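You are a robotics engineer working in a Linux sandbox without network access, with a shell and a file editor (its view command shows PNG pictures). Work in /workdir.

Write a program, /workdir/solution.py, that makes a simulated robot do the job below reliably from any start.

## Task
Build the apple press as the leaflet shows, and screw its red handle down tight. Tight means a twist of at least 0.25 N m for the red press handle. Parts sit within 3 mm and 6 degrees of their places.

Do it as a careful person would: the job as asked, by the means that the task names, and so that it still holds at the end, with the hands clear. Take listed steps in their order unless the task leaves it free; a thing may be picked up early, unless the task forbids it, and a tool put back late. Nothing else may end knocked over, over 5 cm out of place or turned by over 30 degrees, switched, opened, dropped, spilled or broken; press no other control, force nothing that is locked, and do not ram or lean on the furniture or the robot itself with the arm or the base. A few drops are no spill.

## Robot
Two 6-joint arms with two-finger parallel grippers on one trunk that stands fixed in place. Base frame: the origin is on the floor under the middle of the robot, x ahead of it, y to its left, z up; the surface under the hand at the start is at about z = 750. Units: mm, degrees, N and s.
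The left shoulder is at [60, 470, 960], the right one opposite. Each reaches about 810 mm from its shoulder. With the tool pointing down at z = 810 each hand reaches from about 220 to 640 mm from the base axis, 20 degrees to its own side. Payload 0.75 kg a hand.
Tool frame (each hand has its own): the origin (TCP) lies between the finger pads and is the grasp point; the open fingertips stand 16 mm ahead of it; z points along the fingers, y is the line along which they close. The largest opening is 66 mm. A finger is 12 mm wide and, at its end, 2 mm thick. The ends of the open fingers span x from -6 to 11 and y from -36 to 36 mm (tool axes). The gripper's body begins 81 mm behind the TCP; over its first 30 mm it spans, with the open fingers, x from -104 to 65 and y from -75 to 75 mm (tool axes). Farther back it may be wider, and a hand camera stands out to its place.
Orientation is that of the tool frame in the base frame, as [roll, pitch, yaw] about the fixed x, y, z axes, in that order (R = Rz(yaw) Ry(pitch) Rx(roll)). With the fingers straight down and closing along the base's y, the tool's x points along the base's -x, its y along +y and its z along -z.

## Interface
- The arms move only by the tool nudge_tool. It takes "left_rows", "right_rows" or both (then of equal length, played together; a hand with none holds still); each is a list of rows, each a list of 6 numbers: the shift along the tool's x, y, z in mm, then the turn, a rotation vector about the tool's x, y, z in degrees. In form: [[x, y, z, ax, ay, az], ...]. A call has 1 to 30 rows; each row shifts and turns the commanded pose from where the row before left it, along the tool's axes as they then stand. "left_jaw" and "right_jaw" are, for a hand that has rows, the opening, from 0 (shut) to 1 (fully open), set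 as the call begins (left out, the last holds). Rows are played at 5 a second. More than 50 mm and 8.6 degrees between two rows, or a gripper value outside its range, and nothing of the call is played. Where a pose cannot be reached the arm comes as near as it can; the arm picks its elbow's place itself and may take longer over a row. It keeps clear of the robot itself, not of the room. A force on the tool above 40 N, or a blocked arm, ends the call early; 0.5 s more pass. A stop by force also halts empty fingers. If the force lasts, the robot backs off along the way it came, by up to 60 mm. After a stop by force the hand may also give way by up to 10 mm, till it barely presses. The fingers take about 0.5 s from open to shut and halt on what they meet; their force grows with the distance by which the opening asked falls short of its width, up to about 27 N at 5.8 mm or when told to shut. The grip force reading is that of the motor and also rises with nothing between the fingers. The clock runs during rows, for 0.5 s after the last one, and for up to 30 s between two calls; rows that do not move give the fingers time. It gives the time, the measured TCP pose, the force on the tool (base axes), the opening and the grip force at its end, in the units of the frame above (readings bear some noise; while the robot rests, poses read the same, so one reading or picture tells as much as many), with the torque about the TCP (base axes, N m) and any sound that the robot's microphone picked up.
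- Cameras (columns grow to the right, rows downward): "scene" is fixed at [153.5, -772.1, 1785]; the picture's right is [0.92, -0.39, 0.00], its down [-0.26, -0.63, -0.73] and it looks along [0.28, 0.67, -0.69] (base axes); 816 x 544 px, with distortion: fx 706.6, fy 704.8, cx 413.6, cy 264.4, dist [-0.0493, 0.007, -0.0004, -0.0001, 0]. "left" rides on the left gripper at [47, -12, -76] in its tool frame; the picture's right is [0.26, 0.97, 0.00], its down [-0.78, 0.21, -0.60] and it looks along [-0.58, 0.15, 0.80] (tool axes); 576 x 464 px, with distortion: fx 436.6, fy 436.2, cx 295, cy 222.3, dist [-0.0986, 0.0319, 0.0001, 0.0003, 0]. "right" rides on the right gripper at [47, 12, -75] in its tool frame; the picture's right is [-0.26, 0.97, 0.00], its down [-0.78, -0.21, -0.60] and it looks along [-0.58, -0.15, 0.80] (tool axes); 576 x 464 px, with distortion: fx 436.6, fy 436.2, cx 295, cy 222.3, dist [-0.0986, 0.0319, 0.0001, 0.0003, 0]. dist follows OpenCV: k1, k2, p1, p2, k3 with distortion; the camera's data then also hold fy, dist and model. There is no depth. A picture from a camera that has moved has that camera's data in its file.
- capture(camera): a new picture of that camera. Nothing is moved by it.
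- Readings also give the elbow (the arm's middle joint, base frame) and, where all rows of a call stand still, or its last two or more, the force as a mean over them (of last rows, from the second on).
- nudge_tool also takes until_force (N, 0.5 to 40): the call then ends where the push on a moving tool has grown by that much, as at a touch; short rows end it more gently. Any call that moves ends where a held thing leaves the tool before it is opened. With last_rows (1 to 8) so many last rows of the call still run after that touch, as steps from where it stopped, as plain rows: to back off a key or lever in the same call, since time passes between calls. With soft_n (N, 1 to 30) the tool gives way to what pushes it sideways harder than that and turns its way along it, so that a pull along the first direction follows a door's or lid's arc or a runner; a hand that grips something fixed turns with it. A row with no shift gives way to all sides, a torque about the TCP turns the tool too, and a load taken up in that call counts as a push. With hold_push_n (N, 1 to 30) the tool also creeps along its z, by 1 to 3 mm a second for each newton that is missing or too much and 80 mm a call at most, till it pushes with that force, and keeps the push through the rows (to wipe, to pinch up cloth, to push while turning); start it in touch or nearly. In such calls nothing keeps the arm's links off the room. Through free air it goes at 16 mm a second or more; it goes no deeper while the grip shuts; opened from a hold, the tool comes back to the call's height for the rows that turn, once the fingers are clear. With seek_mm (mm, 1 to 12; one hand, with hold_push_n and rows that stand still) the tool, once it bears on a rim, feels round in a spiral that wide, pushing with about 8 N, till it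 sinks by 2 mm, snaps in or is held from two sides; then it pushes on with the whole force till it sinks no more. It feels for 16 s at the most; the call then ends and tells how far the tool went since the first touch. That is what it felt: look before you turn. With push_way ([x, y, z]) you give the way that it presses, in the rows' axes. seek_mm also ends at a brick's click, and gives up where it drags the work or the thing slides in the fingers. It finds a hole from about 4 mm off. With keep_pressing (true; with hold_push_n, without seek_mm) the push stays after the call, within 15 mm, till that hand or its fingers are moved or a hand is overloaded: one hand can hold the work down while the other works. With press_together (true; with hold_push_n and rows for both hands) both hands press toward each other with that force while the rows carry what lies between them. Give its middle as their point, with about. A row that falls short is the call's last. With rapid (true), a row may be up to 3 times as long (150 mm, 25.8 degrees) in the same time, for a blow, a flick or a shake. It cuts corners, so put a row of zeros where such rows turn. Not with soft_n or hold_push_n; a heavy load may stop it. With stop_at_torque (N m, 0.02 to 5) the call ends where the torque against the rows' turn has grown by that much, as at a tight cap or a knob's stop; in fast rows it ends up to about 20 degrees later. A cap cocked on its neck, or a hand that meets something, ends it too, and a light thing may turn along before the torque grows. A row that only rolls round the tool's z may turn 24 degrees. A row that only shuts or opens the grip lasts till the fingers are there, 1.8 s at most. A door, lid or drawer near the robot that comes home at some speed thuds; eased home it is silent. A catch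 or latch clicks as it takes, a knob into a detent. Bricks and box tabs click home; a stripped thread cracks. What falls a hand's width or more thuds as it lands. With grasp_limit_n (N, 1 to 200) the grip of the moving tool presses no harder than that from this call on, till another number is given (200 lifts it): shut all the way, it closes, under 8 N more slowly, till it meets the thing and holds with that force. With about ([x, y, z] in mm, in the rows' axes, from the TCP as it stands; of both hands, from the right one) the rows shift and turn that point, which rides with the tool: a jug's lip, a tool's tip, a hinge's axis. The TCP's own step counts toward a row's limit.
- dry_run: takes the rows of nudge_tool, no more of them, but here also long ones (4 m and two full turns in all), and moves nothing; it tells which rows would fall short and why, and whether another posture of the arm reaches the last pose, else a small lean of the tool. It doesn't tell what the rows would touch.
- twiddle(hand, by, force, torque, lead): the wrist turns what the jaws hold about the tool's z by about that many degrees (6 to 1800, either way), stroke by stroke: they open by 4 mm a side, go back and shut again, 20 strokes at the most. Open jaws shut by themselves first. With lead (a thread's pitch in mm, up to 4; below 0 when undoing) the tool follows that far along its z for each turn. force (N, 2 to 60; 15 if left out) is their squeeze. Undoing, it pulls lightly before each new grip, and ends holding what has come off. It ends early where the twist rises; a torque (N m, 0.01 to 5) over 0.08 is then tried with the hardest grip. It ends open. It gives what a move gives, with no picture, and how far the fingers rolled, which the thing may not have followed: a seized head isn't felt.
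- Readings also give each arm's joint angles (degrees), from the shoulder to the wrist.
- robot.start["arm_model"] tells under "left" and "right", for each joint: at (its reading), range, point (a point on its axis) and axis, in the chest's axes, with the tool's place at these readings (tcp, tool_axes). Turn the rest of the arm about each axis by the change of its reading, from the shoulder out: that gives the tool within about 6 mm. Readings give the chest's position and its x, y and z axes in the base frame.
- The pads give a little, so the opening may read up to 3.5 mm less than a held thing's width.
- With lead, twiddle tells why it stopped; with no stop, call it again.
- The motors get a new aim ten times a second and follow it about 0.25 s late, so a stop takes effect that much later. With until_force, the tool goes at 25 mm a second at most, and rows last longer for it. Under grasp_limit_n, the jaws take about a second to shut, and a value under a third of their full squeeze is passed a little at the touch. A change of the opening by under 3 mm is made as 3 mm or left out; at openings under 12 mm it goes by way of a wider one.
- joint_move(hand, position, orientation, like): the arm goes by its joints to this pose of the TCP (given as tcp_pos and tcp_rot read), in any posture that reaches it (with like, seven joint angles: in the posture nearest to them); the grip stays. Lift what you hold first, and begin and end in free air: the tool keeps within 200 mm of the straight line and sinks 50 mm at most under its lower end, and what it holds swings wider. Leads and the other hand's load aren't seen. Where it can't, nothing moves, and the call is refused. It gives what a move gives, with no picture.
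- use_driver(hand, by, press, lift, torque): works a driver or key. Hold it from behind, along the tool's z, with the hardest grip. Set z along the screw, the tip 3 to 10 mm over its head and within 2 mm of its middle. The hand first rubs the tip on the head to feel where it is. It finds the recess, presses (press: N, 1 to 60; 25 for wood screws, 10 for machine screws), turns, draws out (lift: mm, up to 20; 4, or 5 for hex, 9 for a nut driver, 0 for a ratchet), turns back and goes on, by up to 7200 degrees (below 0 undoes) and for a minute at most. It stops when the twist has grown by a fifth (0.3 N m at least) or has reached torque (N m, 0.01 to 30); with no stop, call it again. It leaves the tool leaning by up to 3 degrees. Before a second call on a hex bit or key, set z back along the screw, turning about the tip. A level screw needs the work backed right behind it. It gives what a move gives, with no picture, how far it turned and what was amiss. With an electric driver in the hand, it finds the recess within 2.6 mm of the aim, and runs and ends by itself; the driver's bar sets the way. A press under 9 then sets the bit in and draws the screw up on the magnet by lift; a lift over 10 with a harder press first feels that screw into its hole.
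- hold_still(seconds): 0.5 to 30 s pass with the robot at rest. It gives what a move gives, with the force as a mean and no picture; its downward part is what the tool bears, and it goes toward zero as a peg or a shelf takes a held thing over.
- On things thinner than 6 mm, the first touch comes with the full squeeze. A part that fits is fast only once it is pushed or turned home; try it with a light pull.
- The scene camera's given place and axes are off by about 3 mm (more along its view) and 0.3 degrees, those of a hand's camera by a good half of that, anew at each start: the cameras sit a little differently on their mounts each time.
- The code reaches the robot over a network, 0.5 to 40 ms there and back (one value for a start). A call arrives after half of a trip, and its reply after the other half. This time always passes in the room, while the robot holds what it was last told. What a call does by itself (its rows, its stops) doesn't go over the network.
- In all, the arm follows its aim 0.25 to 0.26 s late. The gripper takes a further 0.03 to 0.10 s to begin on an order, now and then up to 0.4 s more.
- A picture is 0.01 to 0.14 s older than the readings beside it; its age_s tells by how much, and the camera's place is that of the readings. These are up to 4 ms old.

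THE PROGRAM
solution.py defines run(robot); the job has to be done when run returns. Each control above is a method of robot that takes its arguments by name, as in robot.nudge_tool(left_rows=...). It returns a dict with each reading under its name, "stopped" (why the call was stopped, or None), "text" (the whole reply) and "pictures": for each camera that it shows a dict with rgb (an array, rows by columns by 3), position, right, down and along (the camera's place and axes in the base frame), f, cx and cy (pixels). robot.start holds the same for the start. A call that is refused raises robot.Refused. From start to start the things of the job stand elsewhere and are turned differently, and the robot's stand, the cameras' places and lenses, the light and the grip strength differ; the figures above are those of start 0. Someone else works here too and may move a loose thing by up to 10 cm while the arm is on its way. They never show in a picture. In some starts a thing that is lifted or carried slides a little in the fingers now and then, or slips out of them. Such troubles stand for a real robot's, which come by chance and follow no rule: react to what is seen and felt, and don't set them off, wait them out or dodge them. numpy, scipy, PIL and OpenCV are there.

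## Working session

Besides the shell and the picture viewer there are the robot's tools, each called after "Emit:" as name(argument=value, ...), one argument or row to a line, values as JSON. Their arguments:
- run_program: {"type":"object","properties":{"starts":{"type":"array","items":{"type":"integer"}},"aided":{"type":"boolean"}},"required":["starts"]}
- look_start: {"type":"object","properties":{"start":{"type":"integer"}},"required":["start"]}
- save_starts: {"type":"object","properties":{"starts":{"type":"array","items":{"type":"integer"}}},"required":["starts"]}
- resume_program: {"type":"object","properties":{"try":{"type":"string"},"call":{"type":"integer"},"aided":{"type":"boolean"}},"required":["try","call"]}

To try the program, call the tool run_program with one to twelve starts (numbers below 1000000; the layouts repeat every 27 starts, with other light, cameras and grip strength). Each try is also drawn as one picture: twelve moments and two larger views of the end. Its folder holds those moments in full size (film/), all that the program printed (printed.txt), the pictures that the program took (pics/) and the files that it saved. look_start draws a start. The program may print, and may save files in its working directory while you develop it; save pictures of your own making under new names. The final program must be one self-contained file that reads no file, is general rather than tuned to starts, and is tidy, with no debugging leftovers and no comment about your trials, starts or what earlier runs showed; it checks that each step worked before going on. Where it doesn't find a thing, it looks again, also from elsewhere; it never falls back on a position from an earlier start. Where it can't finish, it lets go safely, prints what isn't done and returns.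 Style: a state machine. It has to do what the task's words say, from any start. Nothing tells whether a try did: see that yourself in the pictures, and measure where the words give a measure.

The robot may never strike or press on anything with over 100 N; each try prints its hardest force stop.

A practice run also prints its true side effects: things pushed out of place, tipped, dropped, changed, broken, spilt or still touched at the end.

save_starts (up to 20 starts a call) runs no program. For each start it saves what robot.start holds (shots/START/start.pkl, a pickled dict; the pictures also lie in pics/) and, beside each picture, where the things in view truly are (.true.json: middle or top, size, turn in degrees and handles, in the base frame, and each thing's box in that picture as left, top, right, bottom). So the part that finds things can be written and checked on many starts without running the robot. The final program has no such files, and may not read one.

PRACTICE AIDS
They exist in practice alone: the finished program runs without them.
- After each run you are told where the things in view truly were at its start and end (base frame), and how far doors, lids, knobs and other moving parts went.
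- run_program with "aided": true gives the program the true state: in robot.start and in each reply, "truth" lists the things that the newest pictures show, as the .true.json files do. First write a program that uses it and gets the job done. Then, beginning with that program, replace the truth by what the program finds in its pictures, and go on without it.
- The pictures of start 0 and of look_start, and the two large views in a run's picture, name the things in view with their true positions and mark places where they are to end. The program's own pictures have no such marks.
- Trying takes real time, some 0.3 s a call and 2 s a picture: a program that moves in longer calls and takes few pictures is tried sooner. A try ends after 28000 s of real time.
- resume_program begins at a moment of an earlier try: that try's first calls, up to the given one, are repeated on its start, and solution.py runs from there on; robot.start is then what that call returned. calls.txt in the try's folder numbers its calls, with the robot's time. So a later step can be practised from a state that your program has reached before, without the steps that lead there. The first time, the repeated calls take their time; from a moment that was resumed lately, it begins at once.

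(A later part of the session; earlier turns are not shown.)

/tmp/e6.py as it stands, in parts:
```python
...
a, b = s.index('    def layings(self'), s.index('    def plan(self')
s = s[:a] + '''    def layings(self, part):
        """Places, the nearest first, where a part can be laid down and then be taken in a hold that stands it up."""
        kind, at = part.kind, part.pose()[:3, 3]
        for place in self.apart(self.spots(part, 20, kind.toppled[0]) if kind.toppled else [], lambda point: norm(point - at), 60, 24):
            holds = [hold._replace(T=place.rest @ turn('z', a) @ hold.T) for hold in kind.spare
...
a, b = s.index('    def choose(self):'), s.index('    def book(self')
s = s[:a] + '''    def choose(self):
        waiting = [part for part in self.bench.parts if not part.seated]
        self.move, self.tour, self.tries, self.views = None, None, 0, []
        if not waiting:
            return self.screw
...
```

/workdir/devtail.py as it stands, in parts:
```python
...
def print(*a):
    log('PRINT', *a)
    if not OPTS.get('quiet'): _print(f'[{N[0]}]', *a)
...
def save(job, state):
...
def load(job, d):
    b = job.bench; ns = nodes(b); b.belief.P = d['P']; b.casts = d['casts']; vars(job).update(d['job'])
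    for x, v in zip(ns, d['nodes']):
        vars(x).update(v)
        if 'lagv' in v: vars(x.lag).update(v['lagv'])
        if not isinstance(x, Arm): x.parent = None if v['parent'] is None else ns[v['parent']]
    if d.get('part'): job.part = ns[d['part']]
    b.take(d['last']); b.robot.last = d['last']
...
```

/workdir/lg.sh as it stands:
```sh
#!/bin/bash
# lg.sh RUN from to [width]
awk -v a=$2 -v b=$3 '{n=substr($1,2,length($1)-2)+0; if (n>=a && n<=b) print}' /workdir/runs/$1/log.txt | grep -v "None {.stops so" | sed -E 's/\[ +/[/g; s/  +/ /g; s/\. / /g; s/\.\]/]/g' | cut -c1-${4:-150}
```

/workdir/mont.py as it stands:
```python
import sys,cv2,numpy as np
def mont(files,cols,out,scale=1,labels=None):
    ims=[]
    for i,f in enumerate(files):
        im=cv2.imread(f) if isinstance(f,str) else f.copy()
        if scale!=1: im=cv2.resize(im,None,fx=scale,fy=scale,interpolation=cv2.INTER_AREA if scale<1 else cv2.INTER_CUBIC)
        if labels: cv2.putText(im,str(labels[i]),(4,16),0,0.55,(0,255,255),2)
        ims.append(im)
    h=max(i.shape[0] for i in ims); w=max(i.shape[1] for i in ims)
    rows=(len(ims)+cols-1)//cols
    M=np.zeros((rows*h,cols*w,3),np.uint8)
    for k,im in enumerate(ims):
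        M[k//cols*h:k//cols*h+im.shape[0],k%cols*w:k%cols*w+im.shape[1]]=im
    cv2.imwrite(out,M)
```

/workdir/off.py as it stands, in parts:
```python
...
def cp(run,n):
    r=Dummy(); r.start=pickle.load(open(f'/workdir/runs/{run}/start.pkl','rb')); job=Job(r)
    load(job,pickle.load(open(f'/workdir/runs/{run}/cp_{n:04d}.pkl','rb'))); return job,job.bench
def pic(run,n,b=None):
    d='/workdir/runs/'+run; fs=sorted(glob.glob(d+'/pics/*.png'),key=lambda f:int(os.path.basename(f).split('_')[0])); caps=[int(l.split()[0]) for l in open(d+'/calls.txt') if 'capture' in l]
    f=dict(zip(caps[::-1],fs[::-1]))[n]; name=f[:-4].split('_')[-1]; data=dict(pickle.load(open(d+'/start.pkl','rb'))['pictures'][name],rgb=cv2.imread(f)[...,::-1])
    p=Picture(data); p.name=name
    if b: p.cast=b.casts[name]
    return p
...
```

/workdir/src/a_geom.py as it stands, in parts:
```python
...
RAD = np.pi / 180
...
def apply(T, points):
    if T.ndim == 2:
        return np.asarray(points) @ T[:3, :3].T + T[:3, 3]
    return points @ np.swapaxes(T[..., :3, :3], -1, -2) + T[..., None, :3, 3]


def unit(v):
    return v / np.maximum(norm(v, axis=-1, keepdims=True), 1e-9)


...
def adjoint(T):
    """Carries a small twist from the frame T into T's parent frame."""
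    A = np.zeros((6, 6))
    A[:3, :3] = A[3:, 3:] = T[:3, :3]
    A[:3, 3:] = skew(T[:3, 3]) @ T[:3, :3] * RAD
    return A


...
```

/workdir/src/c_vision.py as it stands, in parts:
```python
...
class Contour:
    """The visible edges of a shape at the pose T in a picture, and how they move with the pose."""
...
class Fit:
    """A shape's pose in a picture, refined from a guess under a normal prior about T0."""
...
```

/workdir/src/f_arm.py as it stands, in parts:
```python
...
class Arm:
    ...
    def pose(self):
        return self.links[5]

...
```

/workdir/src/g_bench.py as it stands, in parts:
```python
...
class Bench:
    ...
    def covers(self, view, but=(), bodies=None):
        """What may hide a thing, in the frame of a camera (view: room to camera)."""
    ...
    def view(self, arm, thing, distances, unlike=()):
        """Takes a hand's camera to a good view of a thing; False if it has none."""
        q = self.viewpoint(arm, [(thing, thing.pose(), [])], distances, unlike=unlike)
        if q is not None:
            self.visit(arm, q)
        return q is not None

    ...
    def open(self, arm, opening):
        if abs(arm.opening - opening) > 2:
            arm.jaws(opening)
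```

```bash
cd /workdir && cat show.py | head -30; ./lg.sh 028_start97 296 306 150 | grep -v "swing"; ./lg.sh 028_start97 327 375 150 | grep -v "swing\|see . pan\|see . stand\|see . rack"
```

```text
"""show.py RUN n1 n2 ... [cols=3 scale=1 gain=1 raw=1]: montage of the pictures of these calls (a:b = range) with overlays"""
import sys,glob,pickle,cv2,numpy as np,os
from mont import mont
run=sorted(glob.glob('/workdir/runs/'+sys.argv[1]+'*'),key=len)[0]; o=dict(a.split('=') for a in sys.argv[2:] if '=' in a); ims=[];labs=[]
fs=sorted(glob.glob(run+'/pics/*.png'),key=lambda f:int(os.path.basename(f).split('_')[0])); caps=[int(l.split()[0]) for l in open(run+'/calls.txt') if 'capture' in l]
ref=[int(l[1:l.index(']')]) for l in open(run+'/log.txt') if 'REFUSED' in l] if os.path.basename(run)[:3]=='015' else []
for r in ref: caps=[c+(c>=r) for c in caps]
pics=dict(zip(caps[::-1],fs[::-1]))
ns=[]
for a in sys.argv[2:]:
    if '=' in a: continue
    if ':' in a: ns+=[n for n in sorted(pics) if int(a.split(':')[0])<=n<=int(a.split(':')[1])]
    else: ns.append(int(a))
S=float(o.get('scale',1)); sh=int(o.get('shift',0))
for n in ns:
    im=cv2.imread(pics[n]); im=np.clip(im*float(o.get('gain',1.3)),0,255).astype(np.uint8); im=cv2.resize(im,None,fx=S,fy=S,interpolation=cv2.INTER_CUBIC if S>1 else cv2.INTER_AREA)
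    for f in glob.glob(f'{run}/ov_{n+sh:04d}_*.pkl') if 'raw' not in o else []:
        for c in pickle.load(open(f,'rb')):
            for u,v,w in c: cv2.circle(im,(int(((u+.5)*S-.5)*8),int(((v+.5)*S-.5)*8)),7,(0,255,255) if w>.4 else (255,0,255),-1,cv2.LINE_AA,3)
    if 'crop' in o:
        x0,y0,x1,y1=[int(int(v)*S) for v in o['crop'].split(',')]; im=im[y0:y1,x0:x1]
    ims.append(im); labs.append(n)
mont(ims,min(len(ims),int(o.get('cols',3))),'/workdir/v/a.png',1,labs)
[296] see r rack n156 s0.64 u13 d256 OK off [1.4 -0.7 -0.3 -0.5 0.1 0.2] sd [0.6 0.7 0.6 0.3 0.3 0.2]
[296] see r stand n164 s0.67 u5 d487 OK off [-0.7 0.4 0.7 -0 0.1 0 ] sd [0.6 0.8 0.9 0.3 0.2 0.2]
[296] see r stave n87 s0.88 u1 d207 OK off [0.3 0.3 0 0 0.2 0.1] sd [0.5 0.6 0.7 1 0.8 3.2]
[296] see r hoop n175 s0.93 u5 d342 OK off [-0.3 0.6 -0.8 0.2 0.3 1 ] sd [0.4 0.5 0.6 0.3 0.3 3.4]
[296] see r piston n47 s0.88 u1 d260 OK off [-0.9 0.3 -0.3 0.1 0 3 ] sd [1.2 2.2 0.6 0.3 0.3 8 ]
[296] == grasp seated 7 t 442.6
[297] jaws r 40.0 -> 40.0
[298] glide r miss [-0.1 -0.5 -1.3] [-0 -0.2 -0.1] F [1 1 2] w40.0
[299] glide r miss [-0.6 -0.7 0.3] [-0.2 0.2 -0.1] F [2 1 2] w40.0
[300] jaws r 0.0 -> 6.9
[301] glide r miss [-0 -0.3 0.5] [0.1 -0 -0.2] F [2 0 -3] w6.9
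[301] == carry seated 7 t 450.1
[301] follow r stave n12 from [411 -301 881] to [359 -75 884] zmax 884 xmin 359
[302] == post seated 7 t 453.8
[306] jaws l 66.0 -> 66.0
[306] == align seated 7 t 461.8
[327] glide r miss [0.3 2.5 4.2] [0.5 -0.3 0.2] F [1 3 14] w6.9
[328] glide r miss [-2 3.1 5.1] [0.7 -0.6 0.4] F [4 8 4] w6.9
[329] glide r miss [-2.1 4.2 4.6] [1.1 -0.5 0.3] F [4 7 5] w6.9
[331] see l stave n98 s0.82 u8 d292 OK off [-1.2 0.2 -0.2 -0.8 0.5 1.6] sd [0.5 1.2 0.6 0.8 0.2 3.2]
[331] PRINT lower: the stave is held up 15 mm over its place
[331] == recover seated 7 t 489.1
[331] == persist seated 7 t 489.1
[332] jaws r 0.0 -> 6.9
[332] == lower seated 7 t 490.3
[333] glide r miss [-2.7 -4 -4.8] [-0.6 0.3 -0 ] F [4 5 -2] w6.9
[334] glide r miss [-1.4 -1.9 -4.9] [-0.5 0.4 0 ] F [-2 -4 1] w6.9
[335] glide r miss [1.2 1.2 1.1] [0.2 0.2 0.1] F [0 1 -2] w6.9
[336] glide r miss [1.4 0.1 0 ] [0.2 -0.1 0.1] F [4 6 -2] w6.9
[337] glide r miss [0.8 -0.7 0.2] [-0 -0.1 -0 ] F [4 6 -2] w6.9
[339] see l stave n113 s0.76 u5 d294 OK off [0.5 -3.8 2.5 -2.9 0.1 2.1] sd [1.2 4.1 1.7 2.6 0.7 3.2]
[339] shifted stave [0.3 -3.8 2.4 -2.9 0.1 0.2]
[340] glide r miss [0.4 -0 0 ] [-0 0 -0.1] F [3 4 -1] w6.9
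[341] glide r miss [0.4 3.3 7.2] [0.8 -0.5 0.4] F [0 -1 15] w6.9
[342] glide r miss [0.4 4.7 6.8] [1 -0.5 -0 ] F [-1 0 18] w6.9
[343] glide r miss [-1.9 5.1 5 ] [1 -0.4 0.8] F [4 7 5] w6.9
[344] glide r miss [-2.4 4.6 4.8] [1.1 -0.5 0.4] F [4 7 6] w6.9
[346] see l stave n109 s0.81 u7 d290 OK off [-1.1 0.2 0.2 0.1 0.1 1.1] sd [0.5 1.2 0.7 0.8 0.2 3.2]
[346] PRINT lower: the stave is held up 17 mm over its place
[346] == recover seated 7 t 505.4
[346] == persist seated 7 t 505.4
[347] jaws r 0.0 -> 6.9
[348] glide r miss [-1.4 -2.2 -5.2] [-0.7 0.4 -0.3] F [0 0 -3] w6.9
[348] == redirect seated 7 t 508.2
[348] onward final False rest 0 to [359 -77 760]
[348] == carry seated 7 t 508.2
[350] follow r stave n1 from [356 -77 879] to [360 -79 882] zmax 882 xmin 360
[351] == post seated 7 t 513.4
[354] == align seated 7 t 518.6
[356] see l floor n247 s0.76 u2 d498 OK off [0.1 -0.2 -0.3 0 -0.3 0.2] sd [0.9 0.5 0.7 0.2 0.3 0.2]
[356] see l stave n98 s0.77 u38 d312 OK off [1.7 -20.8 0.8 -13.1 -0.7 8 ] sd [1.3 4 1.7 2.6 0.8 3.2]
[356] shifted stave [1.2 -20.7 0.9 -13 -0.6 1 ]
[356] see l hoop n129 s0.95 u1 d461 OK off [0.2 -0.4 -0.2 -0.1 0 -0.1] sd [0.8 0.3 0.6 0.2 0.3 3 ]
[356] see l handle n70 s0.83 u1 d346 OK off [-0.3 -0.1 -0 0 -0.1 -0.2] sd [0.7 0.3 0.5 0.3 0.3 0.3]
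[356] == redirect seated 7 t 519.6
[356] onward final False rest 0 to [358 -77 760]
[356] == carry seated 7 t 519.6
[356] follow r stave n2 from [361 -80 884] to [359 -77 883] zmax 885 xmin 359
[357] == post seated 7 t 521.6
[358] == align seated 7 t 525.7
[360] see l floor n179 s0.80 u3 d490 OK off [0.1 -0.2 -0.5 -0.2 -0.2 0.2] sd [0.6 0.6 0.9 0.2 0.3 0.2]
[360] see l stave n102 s0.72 u5 d382 OK off [0.1 -0.9 -0.4 -0.3 -0 -5.7] sd [1.2 0.7 1 0.3 0.7 3.2]
[360] see l hoop n74 s0.96 u0 d504 OK off [0 -0.1 0.2 -0.1 -0 -0.8] sd [0.6 0.5 0.9 0.2 0.3 3 ]
[360] see l handle n80 s0.94 u1 d400 OK off [-0.3 0 -0.1 -0.1 0 -0.1] sd [0.6 0.4 0.7 0.3 0.3 0.3]
[361] glide r miss [0.8 1.8 1.9] [0.5 -0.4 -0.1] F [1 1 -2] w6.9
[362] glide r miss [-0.5 0.3 -5.6] [-0.6 0.7 0 ] F [-3 -3 0] w6.9
[363] glide r miss [1.2 0.6 1.7] [-0 -0.2 0.3] F [3 5 -2] w6.9
[363] == lower seated 7 t 530.0
[364] glide r miss [-1.5 -1.7 -3.3] [-0.4 0.5 -0.4] F [0 0 1] w6.9
[365] glide r miss [2.5 2.5 4.5] [0.8 -0.6 -0.2] F [1 0 -2] w6.9
[366] glide r miss [-1.6 -1.6 -5.5] [-0.2 0.6 0.1] F [0 1 3] w6.9
[367] glide r miss [0.1 0.5 3.3] [0.4 0.1 0 ] F [0 0 -4] w6.9
[368] glide r miss [-0.8 -2.9 -3.3] [-0.4 0.3 -0.1] F [-1 -2 0] w6.9
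[369] glide r miss [-0.1 -0.5 -1.3] [-0 -0.1 0.1] push3 F [0 1 6] w6.9
[369] height -1.3
[369] == release seated 7 t 536.6
[370] glide r miss [0.1 -0 0.2] [0 -0 -0] F [1 2 1] w6.9
[371] jaws r 13.0 -> 12.9
[372] glide r miss [-1 2 2.4] [0.2 -0.2 -0 ] F [0 0 -2] w12.9
[372] == check seated 7 t 541.0
[374] see l floor n201 s0.82 u4 d490 OK off [0.5 -0.6 -0.7 -0.2 -0.3 0.2] sd [0.6 0.5 0.9 0.2 0.3 0.2]
[374] see l stave n105 s0.83 u1 d414 OK off [0.1 -0.7 -0.3 -0 -0.1 -2.7] sd [1 0.9 3.1 1.2 1.2 3.6]
[374] placed [-0 0 0 0 -0 0]
[374] == plan seated 7 t 542.0
[374] move left stave at [358 -77 760] w8 lean 22 merit 5.2 final True rest 0 to [505 29 793] [-57 50 54 -14 58 39] [-47 47 54 7 58 -19]
[374] == approach seated 7 t 542.0
```

```bash
cd /workdir && python3 show.py 028_start97 308 323 356 cols=3 scale=1.5 crop=150,90,440,380 && cp v/a.png v/b.png && python3 show.py 028_start93 514 523 cols=2 scale=1.5 crop=150,90,440,380 && python3 -c "
import cv2,numpy as np
a=cv2.imread('v/b.png');b=cv2.imread('v/a.png');b=np.pad(b,((0,0),(0,a.shape[1]-b.shape[1]),(0,0)));cv2.imwrite('v/a.png',np.vstack([a,b]))"
```

```text
(no output)
```

View /workdir/v/a.png

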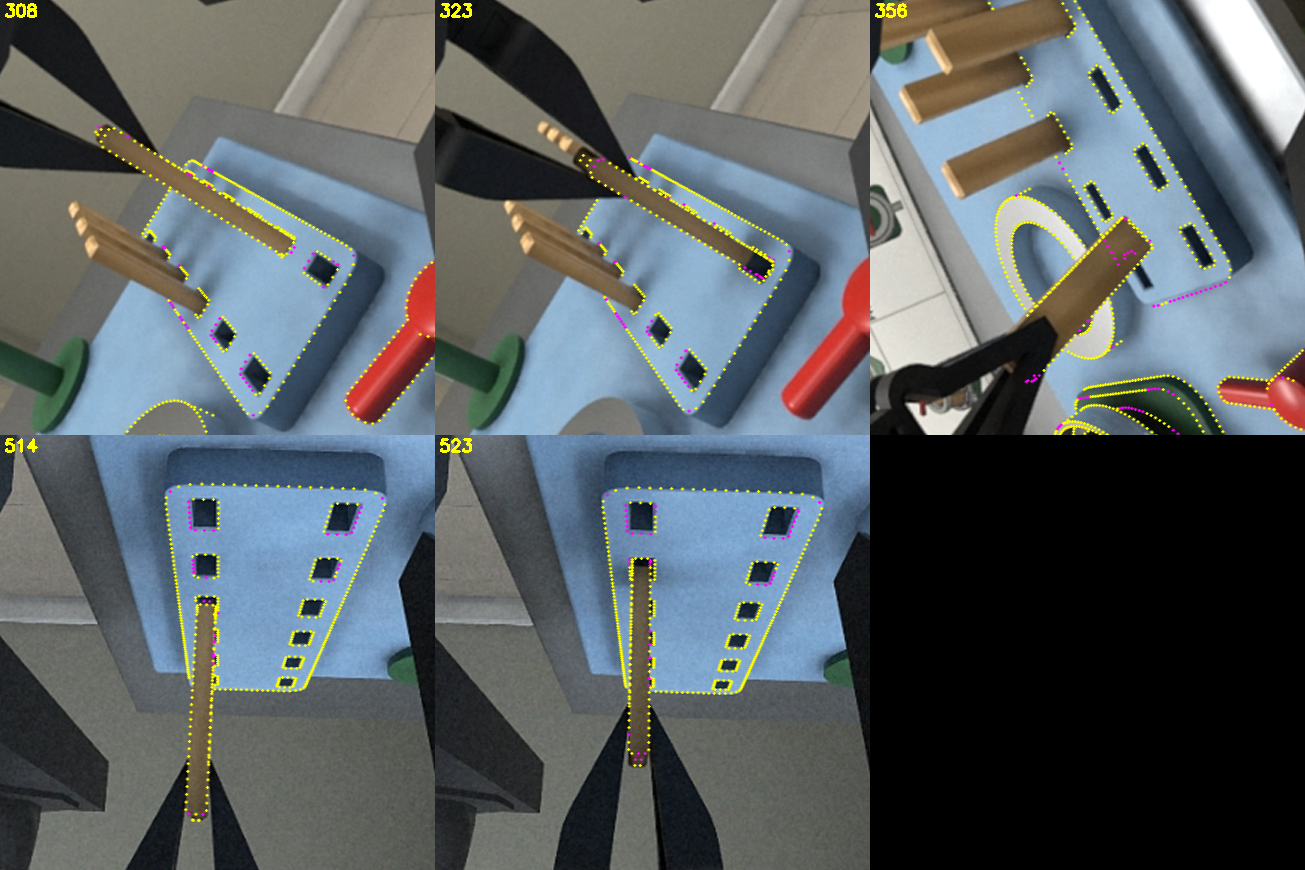

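```bash
cd /workdir && sed -n '/^class Fit/,/^def /p' src/c_vision.py | head -90; sed -n '/^def search/,/^def /p' src/c_vision.py | head -40; sed -n '/def learn/,/^class/p' src/e_belief.py
```

```text
class Fit:
    """A shape's pose in a picture, refined from a guess under a normal prior about T0."""
    NOISE = 0.5

    def __init__(self, picture, shape, T0, prior, others, guess, scales=(2.5, 1.8, 1.2, 1.0, 1.0)):
        self.T, self.score, self.merit, self.count = guess, 0.0, -1.0, 0
        self.contour = contour = Contour(picture, shape, guess, others)
        if len(contour) < 8:
            return
        stiffness = inv(prior)
        for scale in scales:
            offset, weight = contour.offsets(scale)
            weighted = contour.across.T * weight / self.NOISE ** 2 / max(1.0, weight.sum() / 40)
            self.information, pull = weighted @ contour.across, weighted @ offset
            off = twist(inv(T0) @ self.T)
            step = np.linalg.solve(self.information + stiffness, pull - stiffness @ off)
            self.T = self.T @ small(step)
            contour.place(self.T)
        self.off = twist(inv(T0) @ self.T)
        self.surprise = self.off @ stiffness @ self.off
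        self.weight = contour.offsets(1.0)[1]
        self.score, self.count = self.weight.mean(), len(contour)
        self.merit = self.score - 0.004 * self.surprise

    def variety(self):
        """The least share of the matched edges that runs across any one direction; near 0 if they form one line."""
        normals = self.contour.normals
        return np.linalg.eigvalsh(normals.T * self.weight @ normals / (self.weight.sum() + 1e-9))[0]


def search(picture, shape, T0, prior, others, rng):
def search(picture, shape, T0, prior, others, rng):
    """The best fit within the prior: annealed sampling on the edge map, then refinement."""
    contour = Contour(picture, shape, T0, others)
    if len(contour) < 8:
        return Fit(picture, shape, T0, prior, others, T0)
    root, stiffness = np.linalg.cholesky(prior), inv(prior)
    metric = contour.across.T @ contour.across / len(contour)
    extents = np.sqrt(np.maximum(np.linalg.eigvalsh(root.T @ metric @ root), 0))
    scale = 1.5
    while np.prod(np.maximum(1, 2.2 * extents / scale)) > 2500:
        scale *= 1.25
    twists = 1.2 * rng.standard_normal((5000, 6)) @ root.T
    twists[0] = 0
    while True:
        merit = contour.match(twists, scale) - 0.004 * ((twists @ stiffness) * twists).sum(axis=1)
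        best = twists[distinct(twists @ np.linalg.cholesky(metric + 1e-6 * np.eye(6)), merit, 12, 0.8 * scale, 400)]
        if scale < 1.2:
            break
        jitter = np.linalg.cholesky(inv(stiffness + metric / (0.45 * scale) ** 2))
        twists = np.repeat(best, 130, axis=0)
        twists += rng.standard_normal(twists.shape) @ jitter.T * (np.arange(len(twists)) % 130 > 0)[:, None]
        scale /= 1.4
    fits = [Fit(picture, shape, T0, prior, others, T0 @ small(d)) for d in best[:4]]
    first = max(fits, key=lambda fit: fit.merit)
    return Fit(picture, shape, T0, prior, others, first.T, (1.5, 1.0, 1.0))


def scan(picture, view, kind, rests, area, paint, others, rng):
    def learn(self, H, prior, fit):
        gain = self.P @ H.T @ inv(prior)
        self.P -= gain @ (prior - inv(inv(prior) + fit.information)) @ gain.T
        self.P = (self.P + self.P.T) / 2
        change = gain @ fit.off
        for node in self.nodes:
            node.correct(change[node.rows])


class Thing:
```

```bash
cd /workdir && cat > /tmp/t_bias.py <<'E'
exec(open('/workdir/off.py').read())
import sys
LOGF=open('/dev/null','w')
rows=[]
for run in sys.argv[2:]:
    for f in sorted(glob.glob(f'/workdir/runs/{run}/cp_*.pkl'))[3:15]:
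        n=int(f[-8:-4]); job,b=cp(run,n)
        try: p=pic(run,n,b)
        except KeyError: continue
        if p.name=='scene': continue
        cam=getattr(b,p.name).camera; view=inv(cam.pose())
        for s in b.staves:
            if s.T is None or s.parent not in (b.rack,b.floor): continue
            T=view@s.pose(); others=b.covers(view,[s])
            c=Contour(p,s.kind.shape,T,others)
            if len(c)<70: continue
            fr=pose(s.kind.shape.middle); root=adjoint(fr)*np.array([6,6,1.7,6,6,3])
            fit=Fit(p,s.kind.shape,T,root@root.T,others,T,(2,1.5,1,1))
            if fit.count<60 or fit.score<0.7: continue
            mid=apply(T,s.kind.shape.middle); d=norm(mid); ray=mid/d
            e=-ray@T[:3,:3]
            dm=(apply(fit.T,s.kind.shape.middle)-mid)
            dz=fit.T[:3,2]-T[:3,2]
            h=unit(np.r_[e[:2],0])@T[:3,:3].T; side=np.cross(T[:3,2],h)
            rows.append((d,abs(e[0])/norm(e[:2]),e[2],dm@h,dz@h/RAD,dm@side,dz@side/RAD))
np.save(sys.argv[1],np.array(rows))
E
(OMP_NUM_THREADS=1 python3 /tmp/t_bias.py /tmp/b1.npy 028_start91 028_start92 028_start93 028_start94 028_start96 028_start97 & OMP_NUM_THREADS=1 python3 /tmp/t_bias.py /tmp/b2.npy 028_start98 028_start99 028_start100 028_start101 028_start102; wait); python3 - <<'E'
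import numpy as np
np.set_printoptions(precision=2,suppress=True)
r=np.vstack([np.load('/tmp/b1.npy'),np.load('/tmp/b2.npy')]); print(len(r))
print('face-on-ness, n, dist, elev | mean/sd: toward mm, toward deg, side mm, side deg')
for a,b in ((0,.15),(.15,.4),(.4,.7),(.7,.9),(.9,1.01)):
  for lo,hi in ((0,.55),(.55,1)):
    s=r[(r[:,1]>=a)&(r[:,1]<b)&(r[:,2]>=lo)&(r[:,2]<hi)]
    if len(s): print(a,b,len(s),s[:,0].mean().round(),s[:,2].mean().round(2),s[:,3:].mean(0),s[:,3:].std(0))
E
```

```text
441
face-on-ness, n, dist, elev | mean/sd: toward mm, toward deg, side mm, side deg
0 0.15 14 292.0 0.48 [ 3.01 -1.56 -0.29  0.27] [3.7  0.6  0.42 0.27]
0 0.15 22 285.0 0.71 [ 0.2  -0.11 -0.   -0.05] [2.07 2.47 0.32 0.37]
0.15 0.4 21 277.0 0.46 [ 1.04 -1.39 -0.11 -0.04] [2.31 1.08 0.26 0.16]
0.15 0.4 34 276.0 0.73 [ 0.07 -0.13 -0.04 -0.  ] [1.28 0.83 0.26 0.15]
0.4 0.7 42 273.0 0.48 [ 1.85 -1.27 -0.15  0.02] [7.73 1.47 0.38 0.17]
0.4 0.7 70 275.0 0.72 [ 0.31 -0.01  0.01 -0.01] [2.79 1.69 0.36 0.22]
0.7 0.9 31 268.0 0.48 [-0.62 -0.43 -0.24 -0.02] [1.78 0.72 0.59 0.21]
0.7 0.9 71 277.0 0.72 [-0.28 -0.15 -0.08 -0.01] [1.32 1.03 0.62 0.15]
0.9 1.01 38 272.0 0.48 [ 2.41 -0.67 -0.07 -0.03] [3.52 1.13 0.6  0.25]
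0.9 1.01 98 278.0 0.69 [ 1.1  -0.04 -0.23  0.01] [3.48 1.75 0.69 0.36]
```

```bash
cd /workdir && for m in pan floor stand rack; do cat runs/028_start{91,92,93,94,96,97,98,99,100,101,102}/log.txt | grep "see . $m n[0-9]" | awk -v m=$m '{n=substr($5,2)+0; s=substr($6,2)+0; if(n>70){t++; if($9=="BAD"){b++; if(s<0.5)c++}}} END{print m,t,"bad",b,"<0.5:",c}'; done; ./lg.sh 028_start98 936 956 140 | grep -v "see . pan\|see . rack\|see . floor"; echo; ./lg.sh 028_start102 262 276 160 | grep -v "see"
```

```text
pan 924 bad 4 <0.5: 4
floor 797 bad 31 <0.5: 
stand 748 bad 133 <0.5: 19
rack 397 bad 51 <0.5: 1
[936] swing l [-40 42 39 3 82 41] miss [0.2 -0.3 0.5 -0.2 -0.8 0.1] w33.4
[937] swing l [-39 45 36 -0 83 4] miss [-0 -0 0.1 -0.1 -0 0.1] w33.4
[938] jaws l 66.0 -> 66.0
[938] == stroke seated 18 t 1358.6
[940] see l handle n96 s0.91 u1 d137 OK off [-0.1 -0.1 -0.2 -0.6 0.1 -0.2] sd [0.6 0.7 0.6 0.7 0.4 0.7]
[942] see r handle n105 s0.96 u1 d249 OK off [0.2 0.2 -0.1 0.2 0 0 ] sd [0.3 0.6 0.3 0.4 0.2 0.3]
[943] glide l miss [-1.9 0.6 -1 ] [0.2 0.2 -0.1] F [0 -1 1] w66.0
[944] glide l miss [-1.3 -2.7 -1 ] [-0.1 0.4 0.4] F [-3 1 0] w66.0
[944] roll 5 120 twist 0.04
[945] glide l miss [-0.6 -1 1.5] [-0.3 0.1 0.5] F [3 -3 -1] w66.0
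[946] glide l miss [2.6 2.2 -3.7] [0.4 0.2 0.2] F [4 -3 2] w66.0
[946] roll 90 -89 twist -0.04
[946] handle z 165.6 yaw -99
[946] == stroke seated 18 t 1376.7
[948] see l handle n99 s0.56 u0 d134 BAD off [-0 0.3 0 -0.2 -0.2 3.3] sd [0.6 0.5 0.8 1 1 8 ]
[950] see r handle n92 s0.59 u1 d248 BAD off [-0.2 0.1 0.5 0.1 0.2 0.3] sd [0.5 0.4 0.7 1 1 8 ]
[950] PRINT stroke: the handle is not seen on the spindle
[950] == recover seated 18 t 1378.9
[950] == screw seated 18 t 1378.9
[951] swing l [-39 45 36 0 83 -89] miss [0 0.3 -0.3 0.1 0.2 -0 ] w66.0
[951] == stroke seated 18 t 1380.0
[953] see l handle n101 s0.54 u1 d138 BAD off [-0.3 -0 0.2 -0.6 0.2 0 ] sd [0.6 0.5 1.3 1 1 31 ]
[955] see r handle n91 s0.61 u1 d248 OK off [-0.4 0.2 0.4 0.5 0.1 -0.4] sd [0.5 0.4 1.2 1 1 31 ]
[956] glide l miss [-0.2 0.4 -2.1] [0.2 0.1 -0.3] F [-2 2 1] w66.0

[262] glide l miss [0.7 0.5 1 ] [0.2 -0.3 0.4] F [-1 2 0] w18.8
[263] glide l miss [-0.1 0.3 0.2] [0.2 -0.1 0.2] F [-4 2 0] w18.8
[264] glide l miss [-1.7 1.3 -7 ] [0.6 0.2 -0.5] push3 F [1 -1 2] w18.8
[264] height 3.0
[264] == release seated 3 t 413.4
[265] glide l miss [0.6 0.4 0.9] [-0.3 -0.1 0 ] F [1 0 0] w18.8
[266] jaws l 24.3 -> 23.8
[267] glide l miss [0 -0.1 -1.1] [-0.1 -0 -0.1] F [5 -3 -2] w23.8
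[267] == check seated 3 t 417.9
[269] placed [0 0 0 -0 0 -0]
[269] == choose seated 4 t 418.9
[269] == plan seated 4 t 418.9
[269] move left stave at [410 -68 761] w20 lean 42 merit -0.3 final True rest 0 to [631 131 795] [-69 58 45 43 67 97] [-38 46 59 36 45 123]
[269] == approach seated 4 t 418.9
[270] swing r [30 -55 145 -67 -29 -156] miss [-0 0.1 0 -0.4 -0.4 0 ] w66.0
[270] PRINT approach: no free way for the left arm
[270] == recover seated 4 t 424.0
[271] glide l miss [1.7 1.2 -1.5] [0 0.1 -0.1] F [5 -3 -2] w23.8
[271] == inspect seated 4 t 433.1
[272] swing r [65 22 112 -95 33 -102] miss [-0.1 -0.2 0 0 -0.4 0.7] w66.0
[274] == found seated 4 t 436.7
[274] == plan seated 4 t 436.7
[274] move left stave at [409 -68 761] w20 lean 52 merit -0.8 final True rest 0 to [631 131 795] [-71 57 50 56 65 -93] [-40 44 68 55 38 -76]
[274] == approach seated 4 t 436.7
[275] swing r [30 -55 145 -96 33 -101] miss [0.3 0.2 -0.1 0.2 0.4 -0.2] w66.0
[276] swing l [-23 23 79 -46 43 63] miss [-0 0.1 -0.3 -0.3 0.2 -0.1] w23.8
```

```bash
cd /workdir && python3 show.py 028_start98 940 948 958 942 950 955 cols=3 scale=0.8; grep "see . handle\|handle z" runs/028_start98/log.txt | tail -32 | cut -c1-100 | sed -E 's/\[ +/[/g; s/  +/ /g'
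```

```text
[971] see l handle n100 s0.91 u1 d141 OK off [-0.1 0.2 -0.4 -0.2 -0.5 0.2] sd [0.5 0.5 0.8 1. 1
[973] see r handle n92 s0.88 u3 d248 OK off [-0.4 0. 0.3 0.2 0.1 -0.2] sd [0.5 0.3 0.5 0.3 0.
[978] handle z 163.3 yaw 82
[980] see l handle n100 s0.87 u1 d143 OK off [0.1 -0.5 -0.1 0.1 0.5 -1.6] sd [0.5 0.5 0.8 1. 1
[982] see r handle n90 s0.90 u3 d248 OK off [0.4 0. 0. -0.2 -0.2 -0.3] sd [0.5 0.3 0.5 0.3 0.
[987] handle z 162.5 yaw -98
[989] see l handle n98 s0.90 u1 d140 OK off [-0.1 0.2 -0.6 -0.1 -0.5 0.2] sd [0.5 0.5 0.8 1. 1.
[991] see r handle n94 s0.87 u2 d249 OK off [-0.3 0. 0.3 0.2 0.2 -0.2] sd [0.5 0.3 0.5 0.3 0.
[996] handle z 161.7 yaw 82
[998] see l handle n100 s0.89 u0 d140 OK off [0. -0.1 -0.2 0.2 0.4 1.4] sd [0.5 0.5 0.8 1. 1
[1000] see r handle n95 s0.89 u2 d249 OK off [0.4 0. 0. -0.2 -0.2 -0.1] sd [0.5 0.3 0.5 0.3 0
[1005] handle z 160.8 yaw -98
[1007] see l handle n100 s0.88 u0 d144 OK off [-0.2 -0. -0.2 -0.2 -0.5 1.6] sd [0.5 0.5 0.8 1. 
[1009] see r handle n94 s0.86 u1 d250 OK off [-0.3 0.1 0. 0.1 0.2 -0.1] sd [0.5 0.3 0.5 0.3 0
[1014] handle z 160.0 yaw 82
[1016] see l handle n100 s0.89 u1 d144 OK off [0.4 -0.1 -0.3 0.1 0.5 -3.2] sd [0.5 0.5 0.8 1. 
[1018] see r handle n88 s0.91 u1 d250 OK off [0.1 -0.1 -0.2 -0.2 -0.1 -0.2] sd [0.5 0.3 0.5 0.3 0
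[1023] handle z 159.0 yaw -98
[1025] see l handle n100 s0.87 u0 d145 OK off [-0. 0. -0.1 -0.3 -0.3 -2.8] sd [0.5 0.5 0.8 1. 
[1027] see r handle n88 s0.92 u2 d250 OK off [-0.2 -0. -0. 0.4 0. -0.3] sd [0.5 0.3 0.5 0.3 0
[1032] handle z 158.1 yaw 82
[1034] see l handle n101 s0.90 u1 d146 OK off [0.2 -0. -0.4 0.3 0.3 1.4] sd [0.5 0.5 0.8 1. 
[1036] see r handle n96 s0.88 u2 d251 OK off [0.3 -0.1 0.2 -0. 0.1 -0.2] sd [0.5 0.3 0.5 0.3 0
[1041] handle z 157.3 yaw -98
[1043] see l handle n100 s0.89 u1 d135 OK off [-0.2 0.2 -0.2 -0.1 -0.5 -0.1] sd [0.5 0.5 0.8 1. 
[1045] see r handle n92 s0.88 u1 d251 OK off [-0.1 0.1 0.1 0.3 0.1 -0.2] sd [0.5 0.3 0.5 0.3 0
[1066] handle z 156.5 yaw 82
[1068] see l handle n100 s0.88 u1 d151 OK off [0.2 0.2 -0.1 0.5 0.3 0.7] sd [0.5 0.5 0.8 1. 
[1070] see r handle n95 s0.83 u2 d251 OK off [0.3 -0.1 0.1 -0.3 0. -0.2] sd [0.5 0.3 0.5 0.3 0
[1091] handle z 156.0 yaw -48
[1093] see l handle n87 s0.91 u4 d139 OK off [-0.7 0.8 -0.2 -0.6 0.1 1.7] sd [0.6 0.5 0.8 1. 1
[1095] see r handle n86 s0.98 u1 d252 OK off [-0.1 0.2 0. 0.1 -0.2 0.1] sd [0.3 0.5 0.5 0.4 0Traceback (most recent call last):
  File "/workdir/show.py", line 16, in <module>
    im=cv2.imread(pics[n]); im=np.clip(im*float(o.get('gain',1.3)),0,255).astype(np.uint8); im=cv2.resize(im,None,fx=S,fy=S,interpolation=cv2.INTER_CUBIC if S>1 else cv2.INTER_AREA)
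                  ~~~~^^^
KeyError: 958
```

```bash
cd /workdir && python3 show.py 028_start98 940 948 953 942 950 955 cols=3 scale=1.4 crop=130,60,440,340; ./lg.sh 028_start98 955 970 120 | grep "handle\|roll"; ./lg.sh 028_start98 915 936 120 | grep "handle\|placed\|glide"
```

```text
[955] see r handle n91 s0.61 u1 d248 OK off [-0.4 0.2 0.4 0.5 0.1 -0.4] sd [0.5 0.4 1.2 1 1 31 ]
[958] roll -88 120 twist 0.02
[960] roll 90 -90 twist -0.01
[960] handle z 165.2 yaw 82
[962] see l handle n101 s0.89 u1 d143 OK off [-0.1 -0.2 -0.5 0.2 0.4 -0 ] sd [0.6 0.5 0.8 1 1 8 ]
[964] see r handle n93 s0.90 u2 d248 OK off [0.5 0.1 -0.1 -0.2 -0.1 -0.2] sd [0.5 0.3 0.5 0.3 0.4 0.3]
[967] roll -90 120 twist 0.05
[969] roll 90 -90 twist 0.03
[969] handle z 164.1 yaw -98
[915] see l handle n70 s0.87 u5 d151 OK off [0.2 -0.2 0.7 -0.4 -0.4 -0 ] sd [0.6 0.6 0.6 0.3 0.3 0.2]
[917] glide l miss [0.9 1.5 -0.9] [0.2 0 0 ] F [1 0 2] w48.8
[918] glide l miss [0.3 0.1 0.5] [0.2 -0.3 0.3] F [1 0 2] w48.8
[920] glide l miss [-1.6 0.8 -1.5] [0.2 0.3 0.1] F [1 -1 -3] w28.4
[920] follow l handle n15 from [344 330 817] to [533 82 975] zmax 975 xmin 373
[925] see r handle n89 s0.88 u1 d237 OK off [-0.7 0.8 1 0.5 -0.3 -0.1] sd [1.9 1 1.7 1.6 2.8 1.2]
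[926] glide l miss [-0.6 0.1 -2.6] [0.3 0.1 -0.1] F [8 -6 0] w28.4
[927] glide l miss [-1 0.3 -0.4] [0.1 0.1 0.1] F [4 -4 -2] w28.4
[928] glide l miss [0.3 1 0.3] [-0.3 0 0.2] push3 F [0 0 10] w28.4
[929] glide l miss [-0.1 0.1 0.1] [-0.1 -0.1 -0.1] F [4 -3 -2] w28.4
[931] glide l miss [1 0.9 1.6] [-0.2 -0 0.2] F [0 0 -2] w33.4
[933] see r handle n112 s0.97 u1 d249 OK off [0 1 -0 0.2 -0 0.8] sd [0.8 0.9 3 1.2 1.2 2 ]
[933] placed [-0 0.8 0.1 0.1 0 0.8]
```

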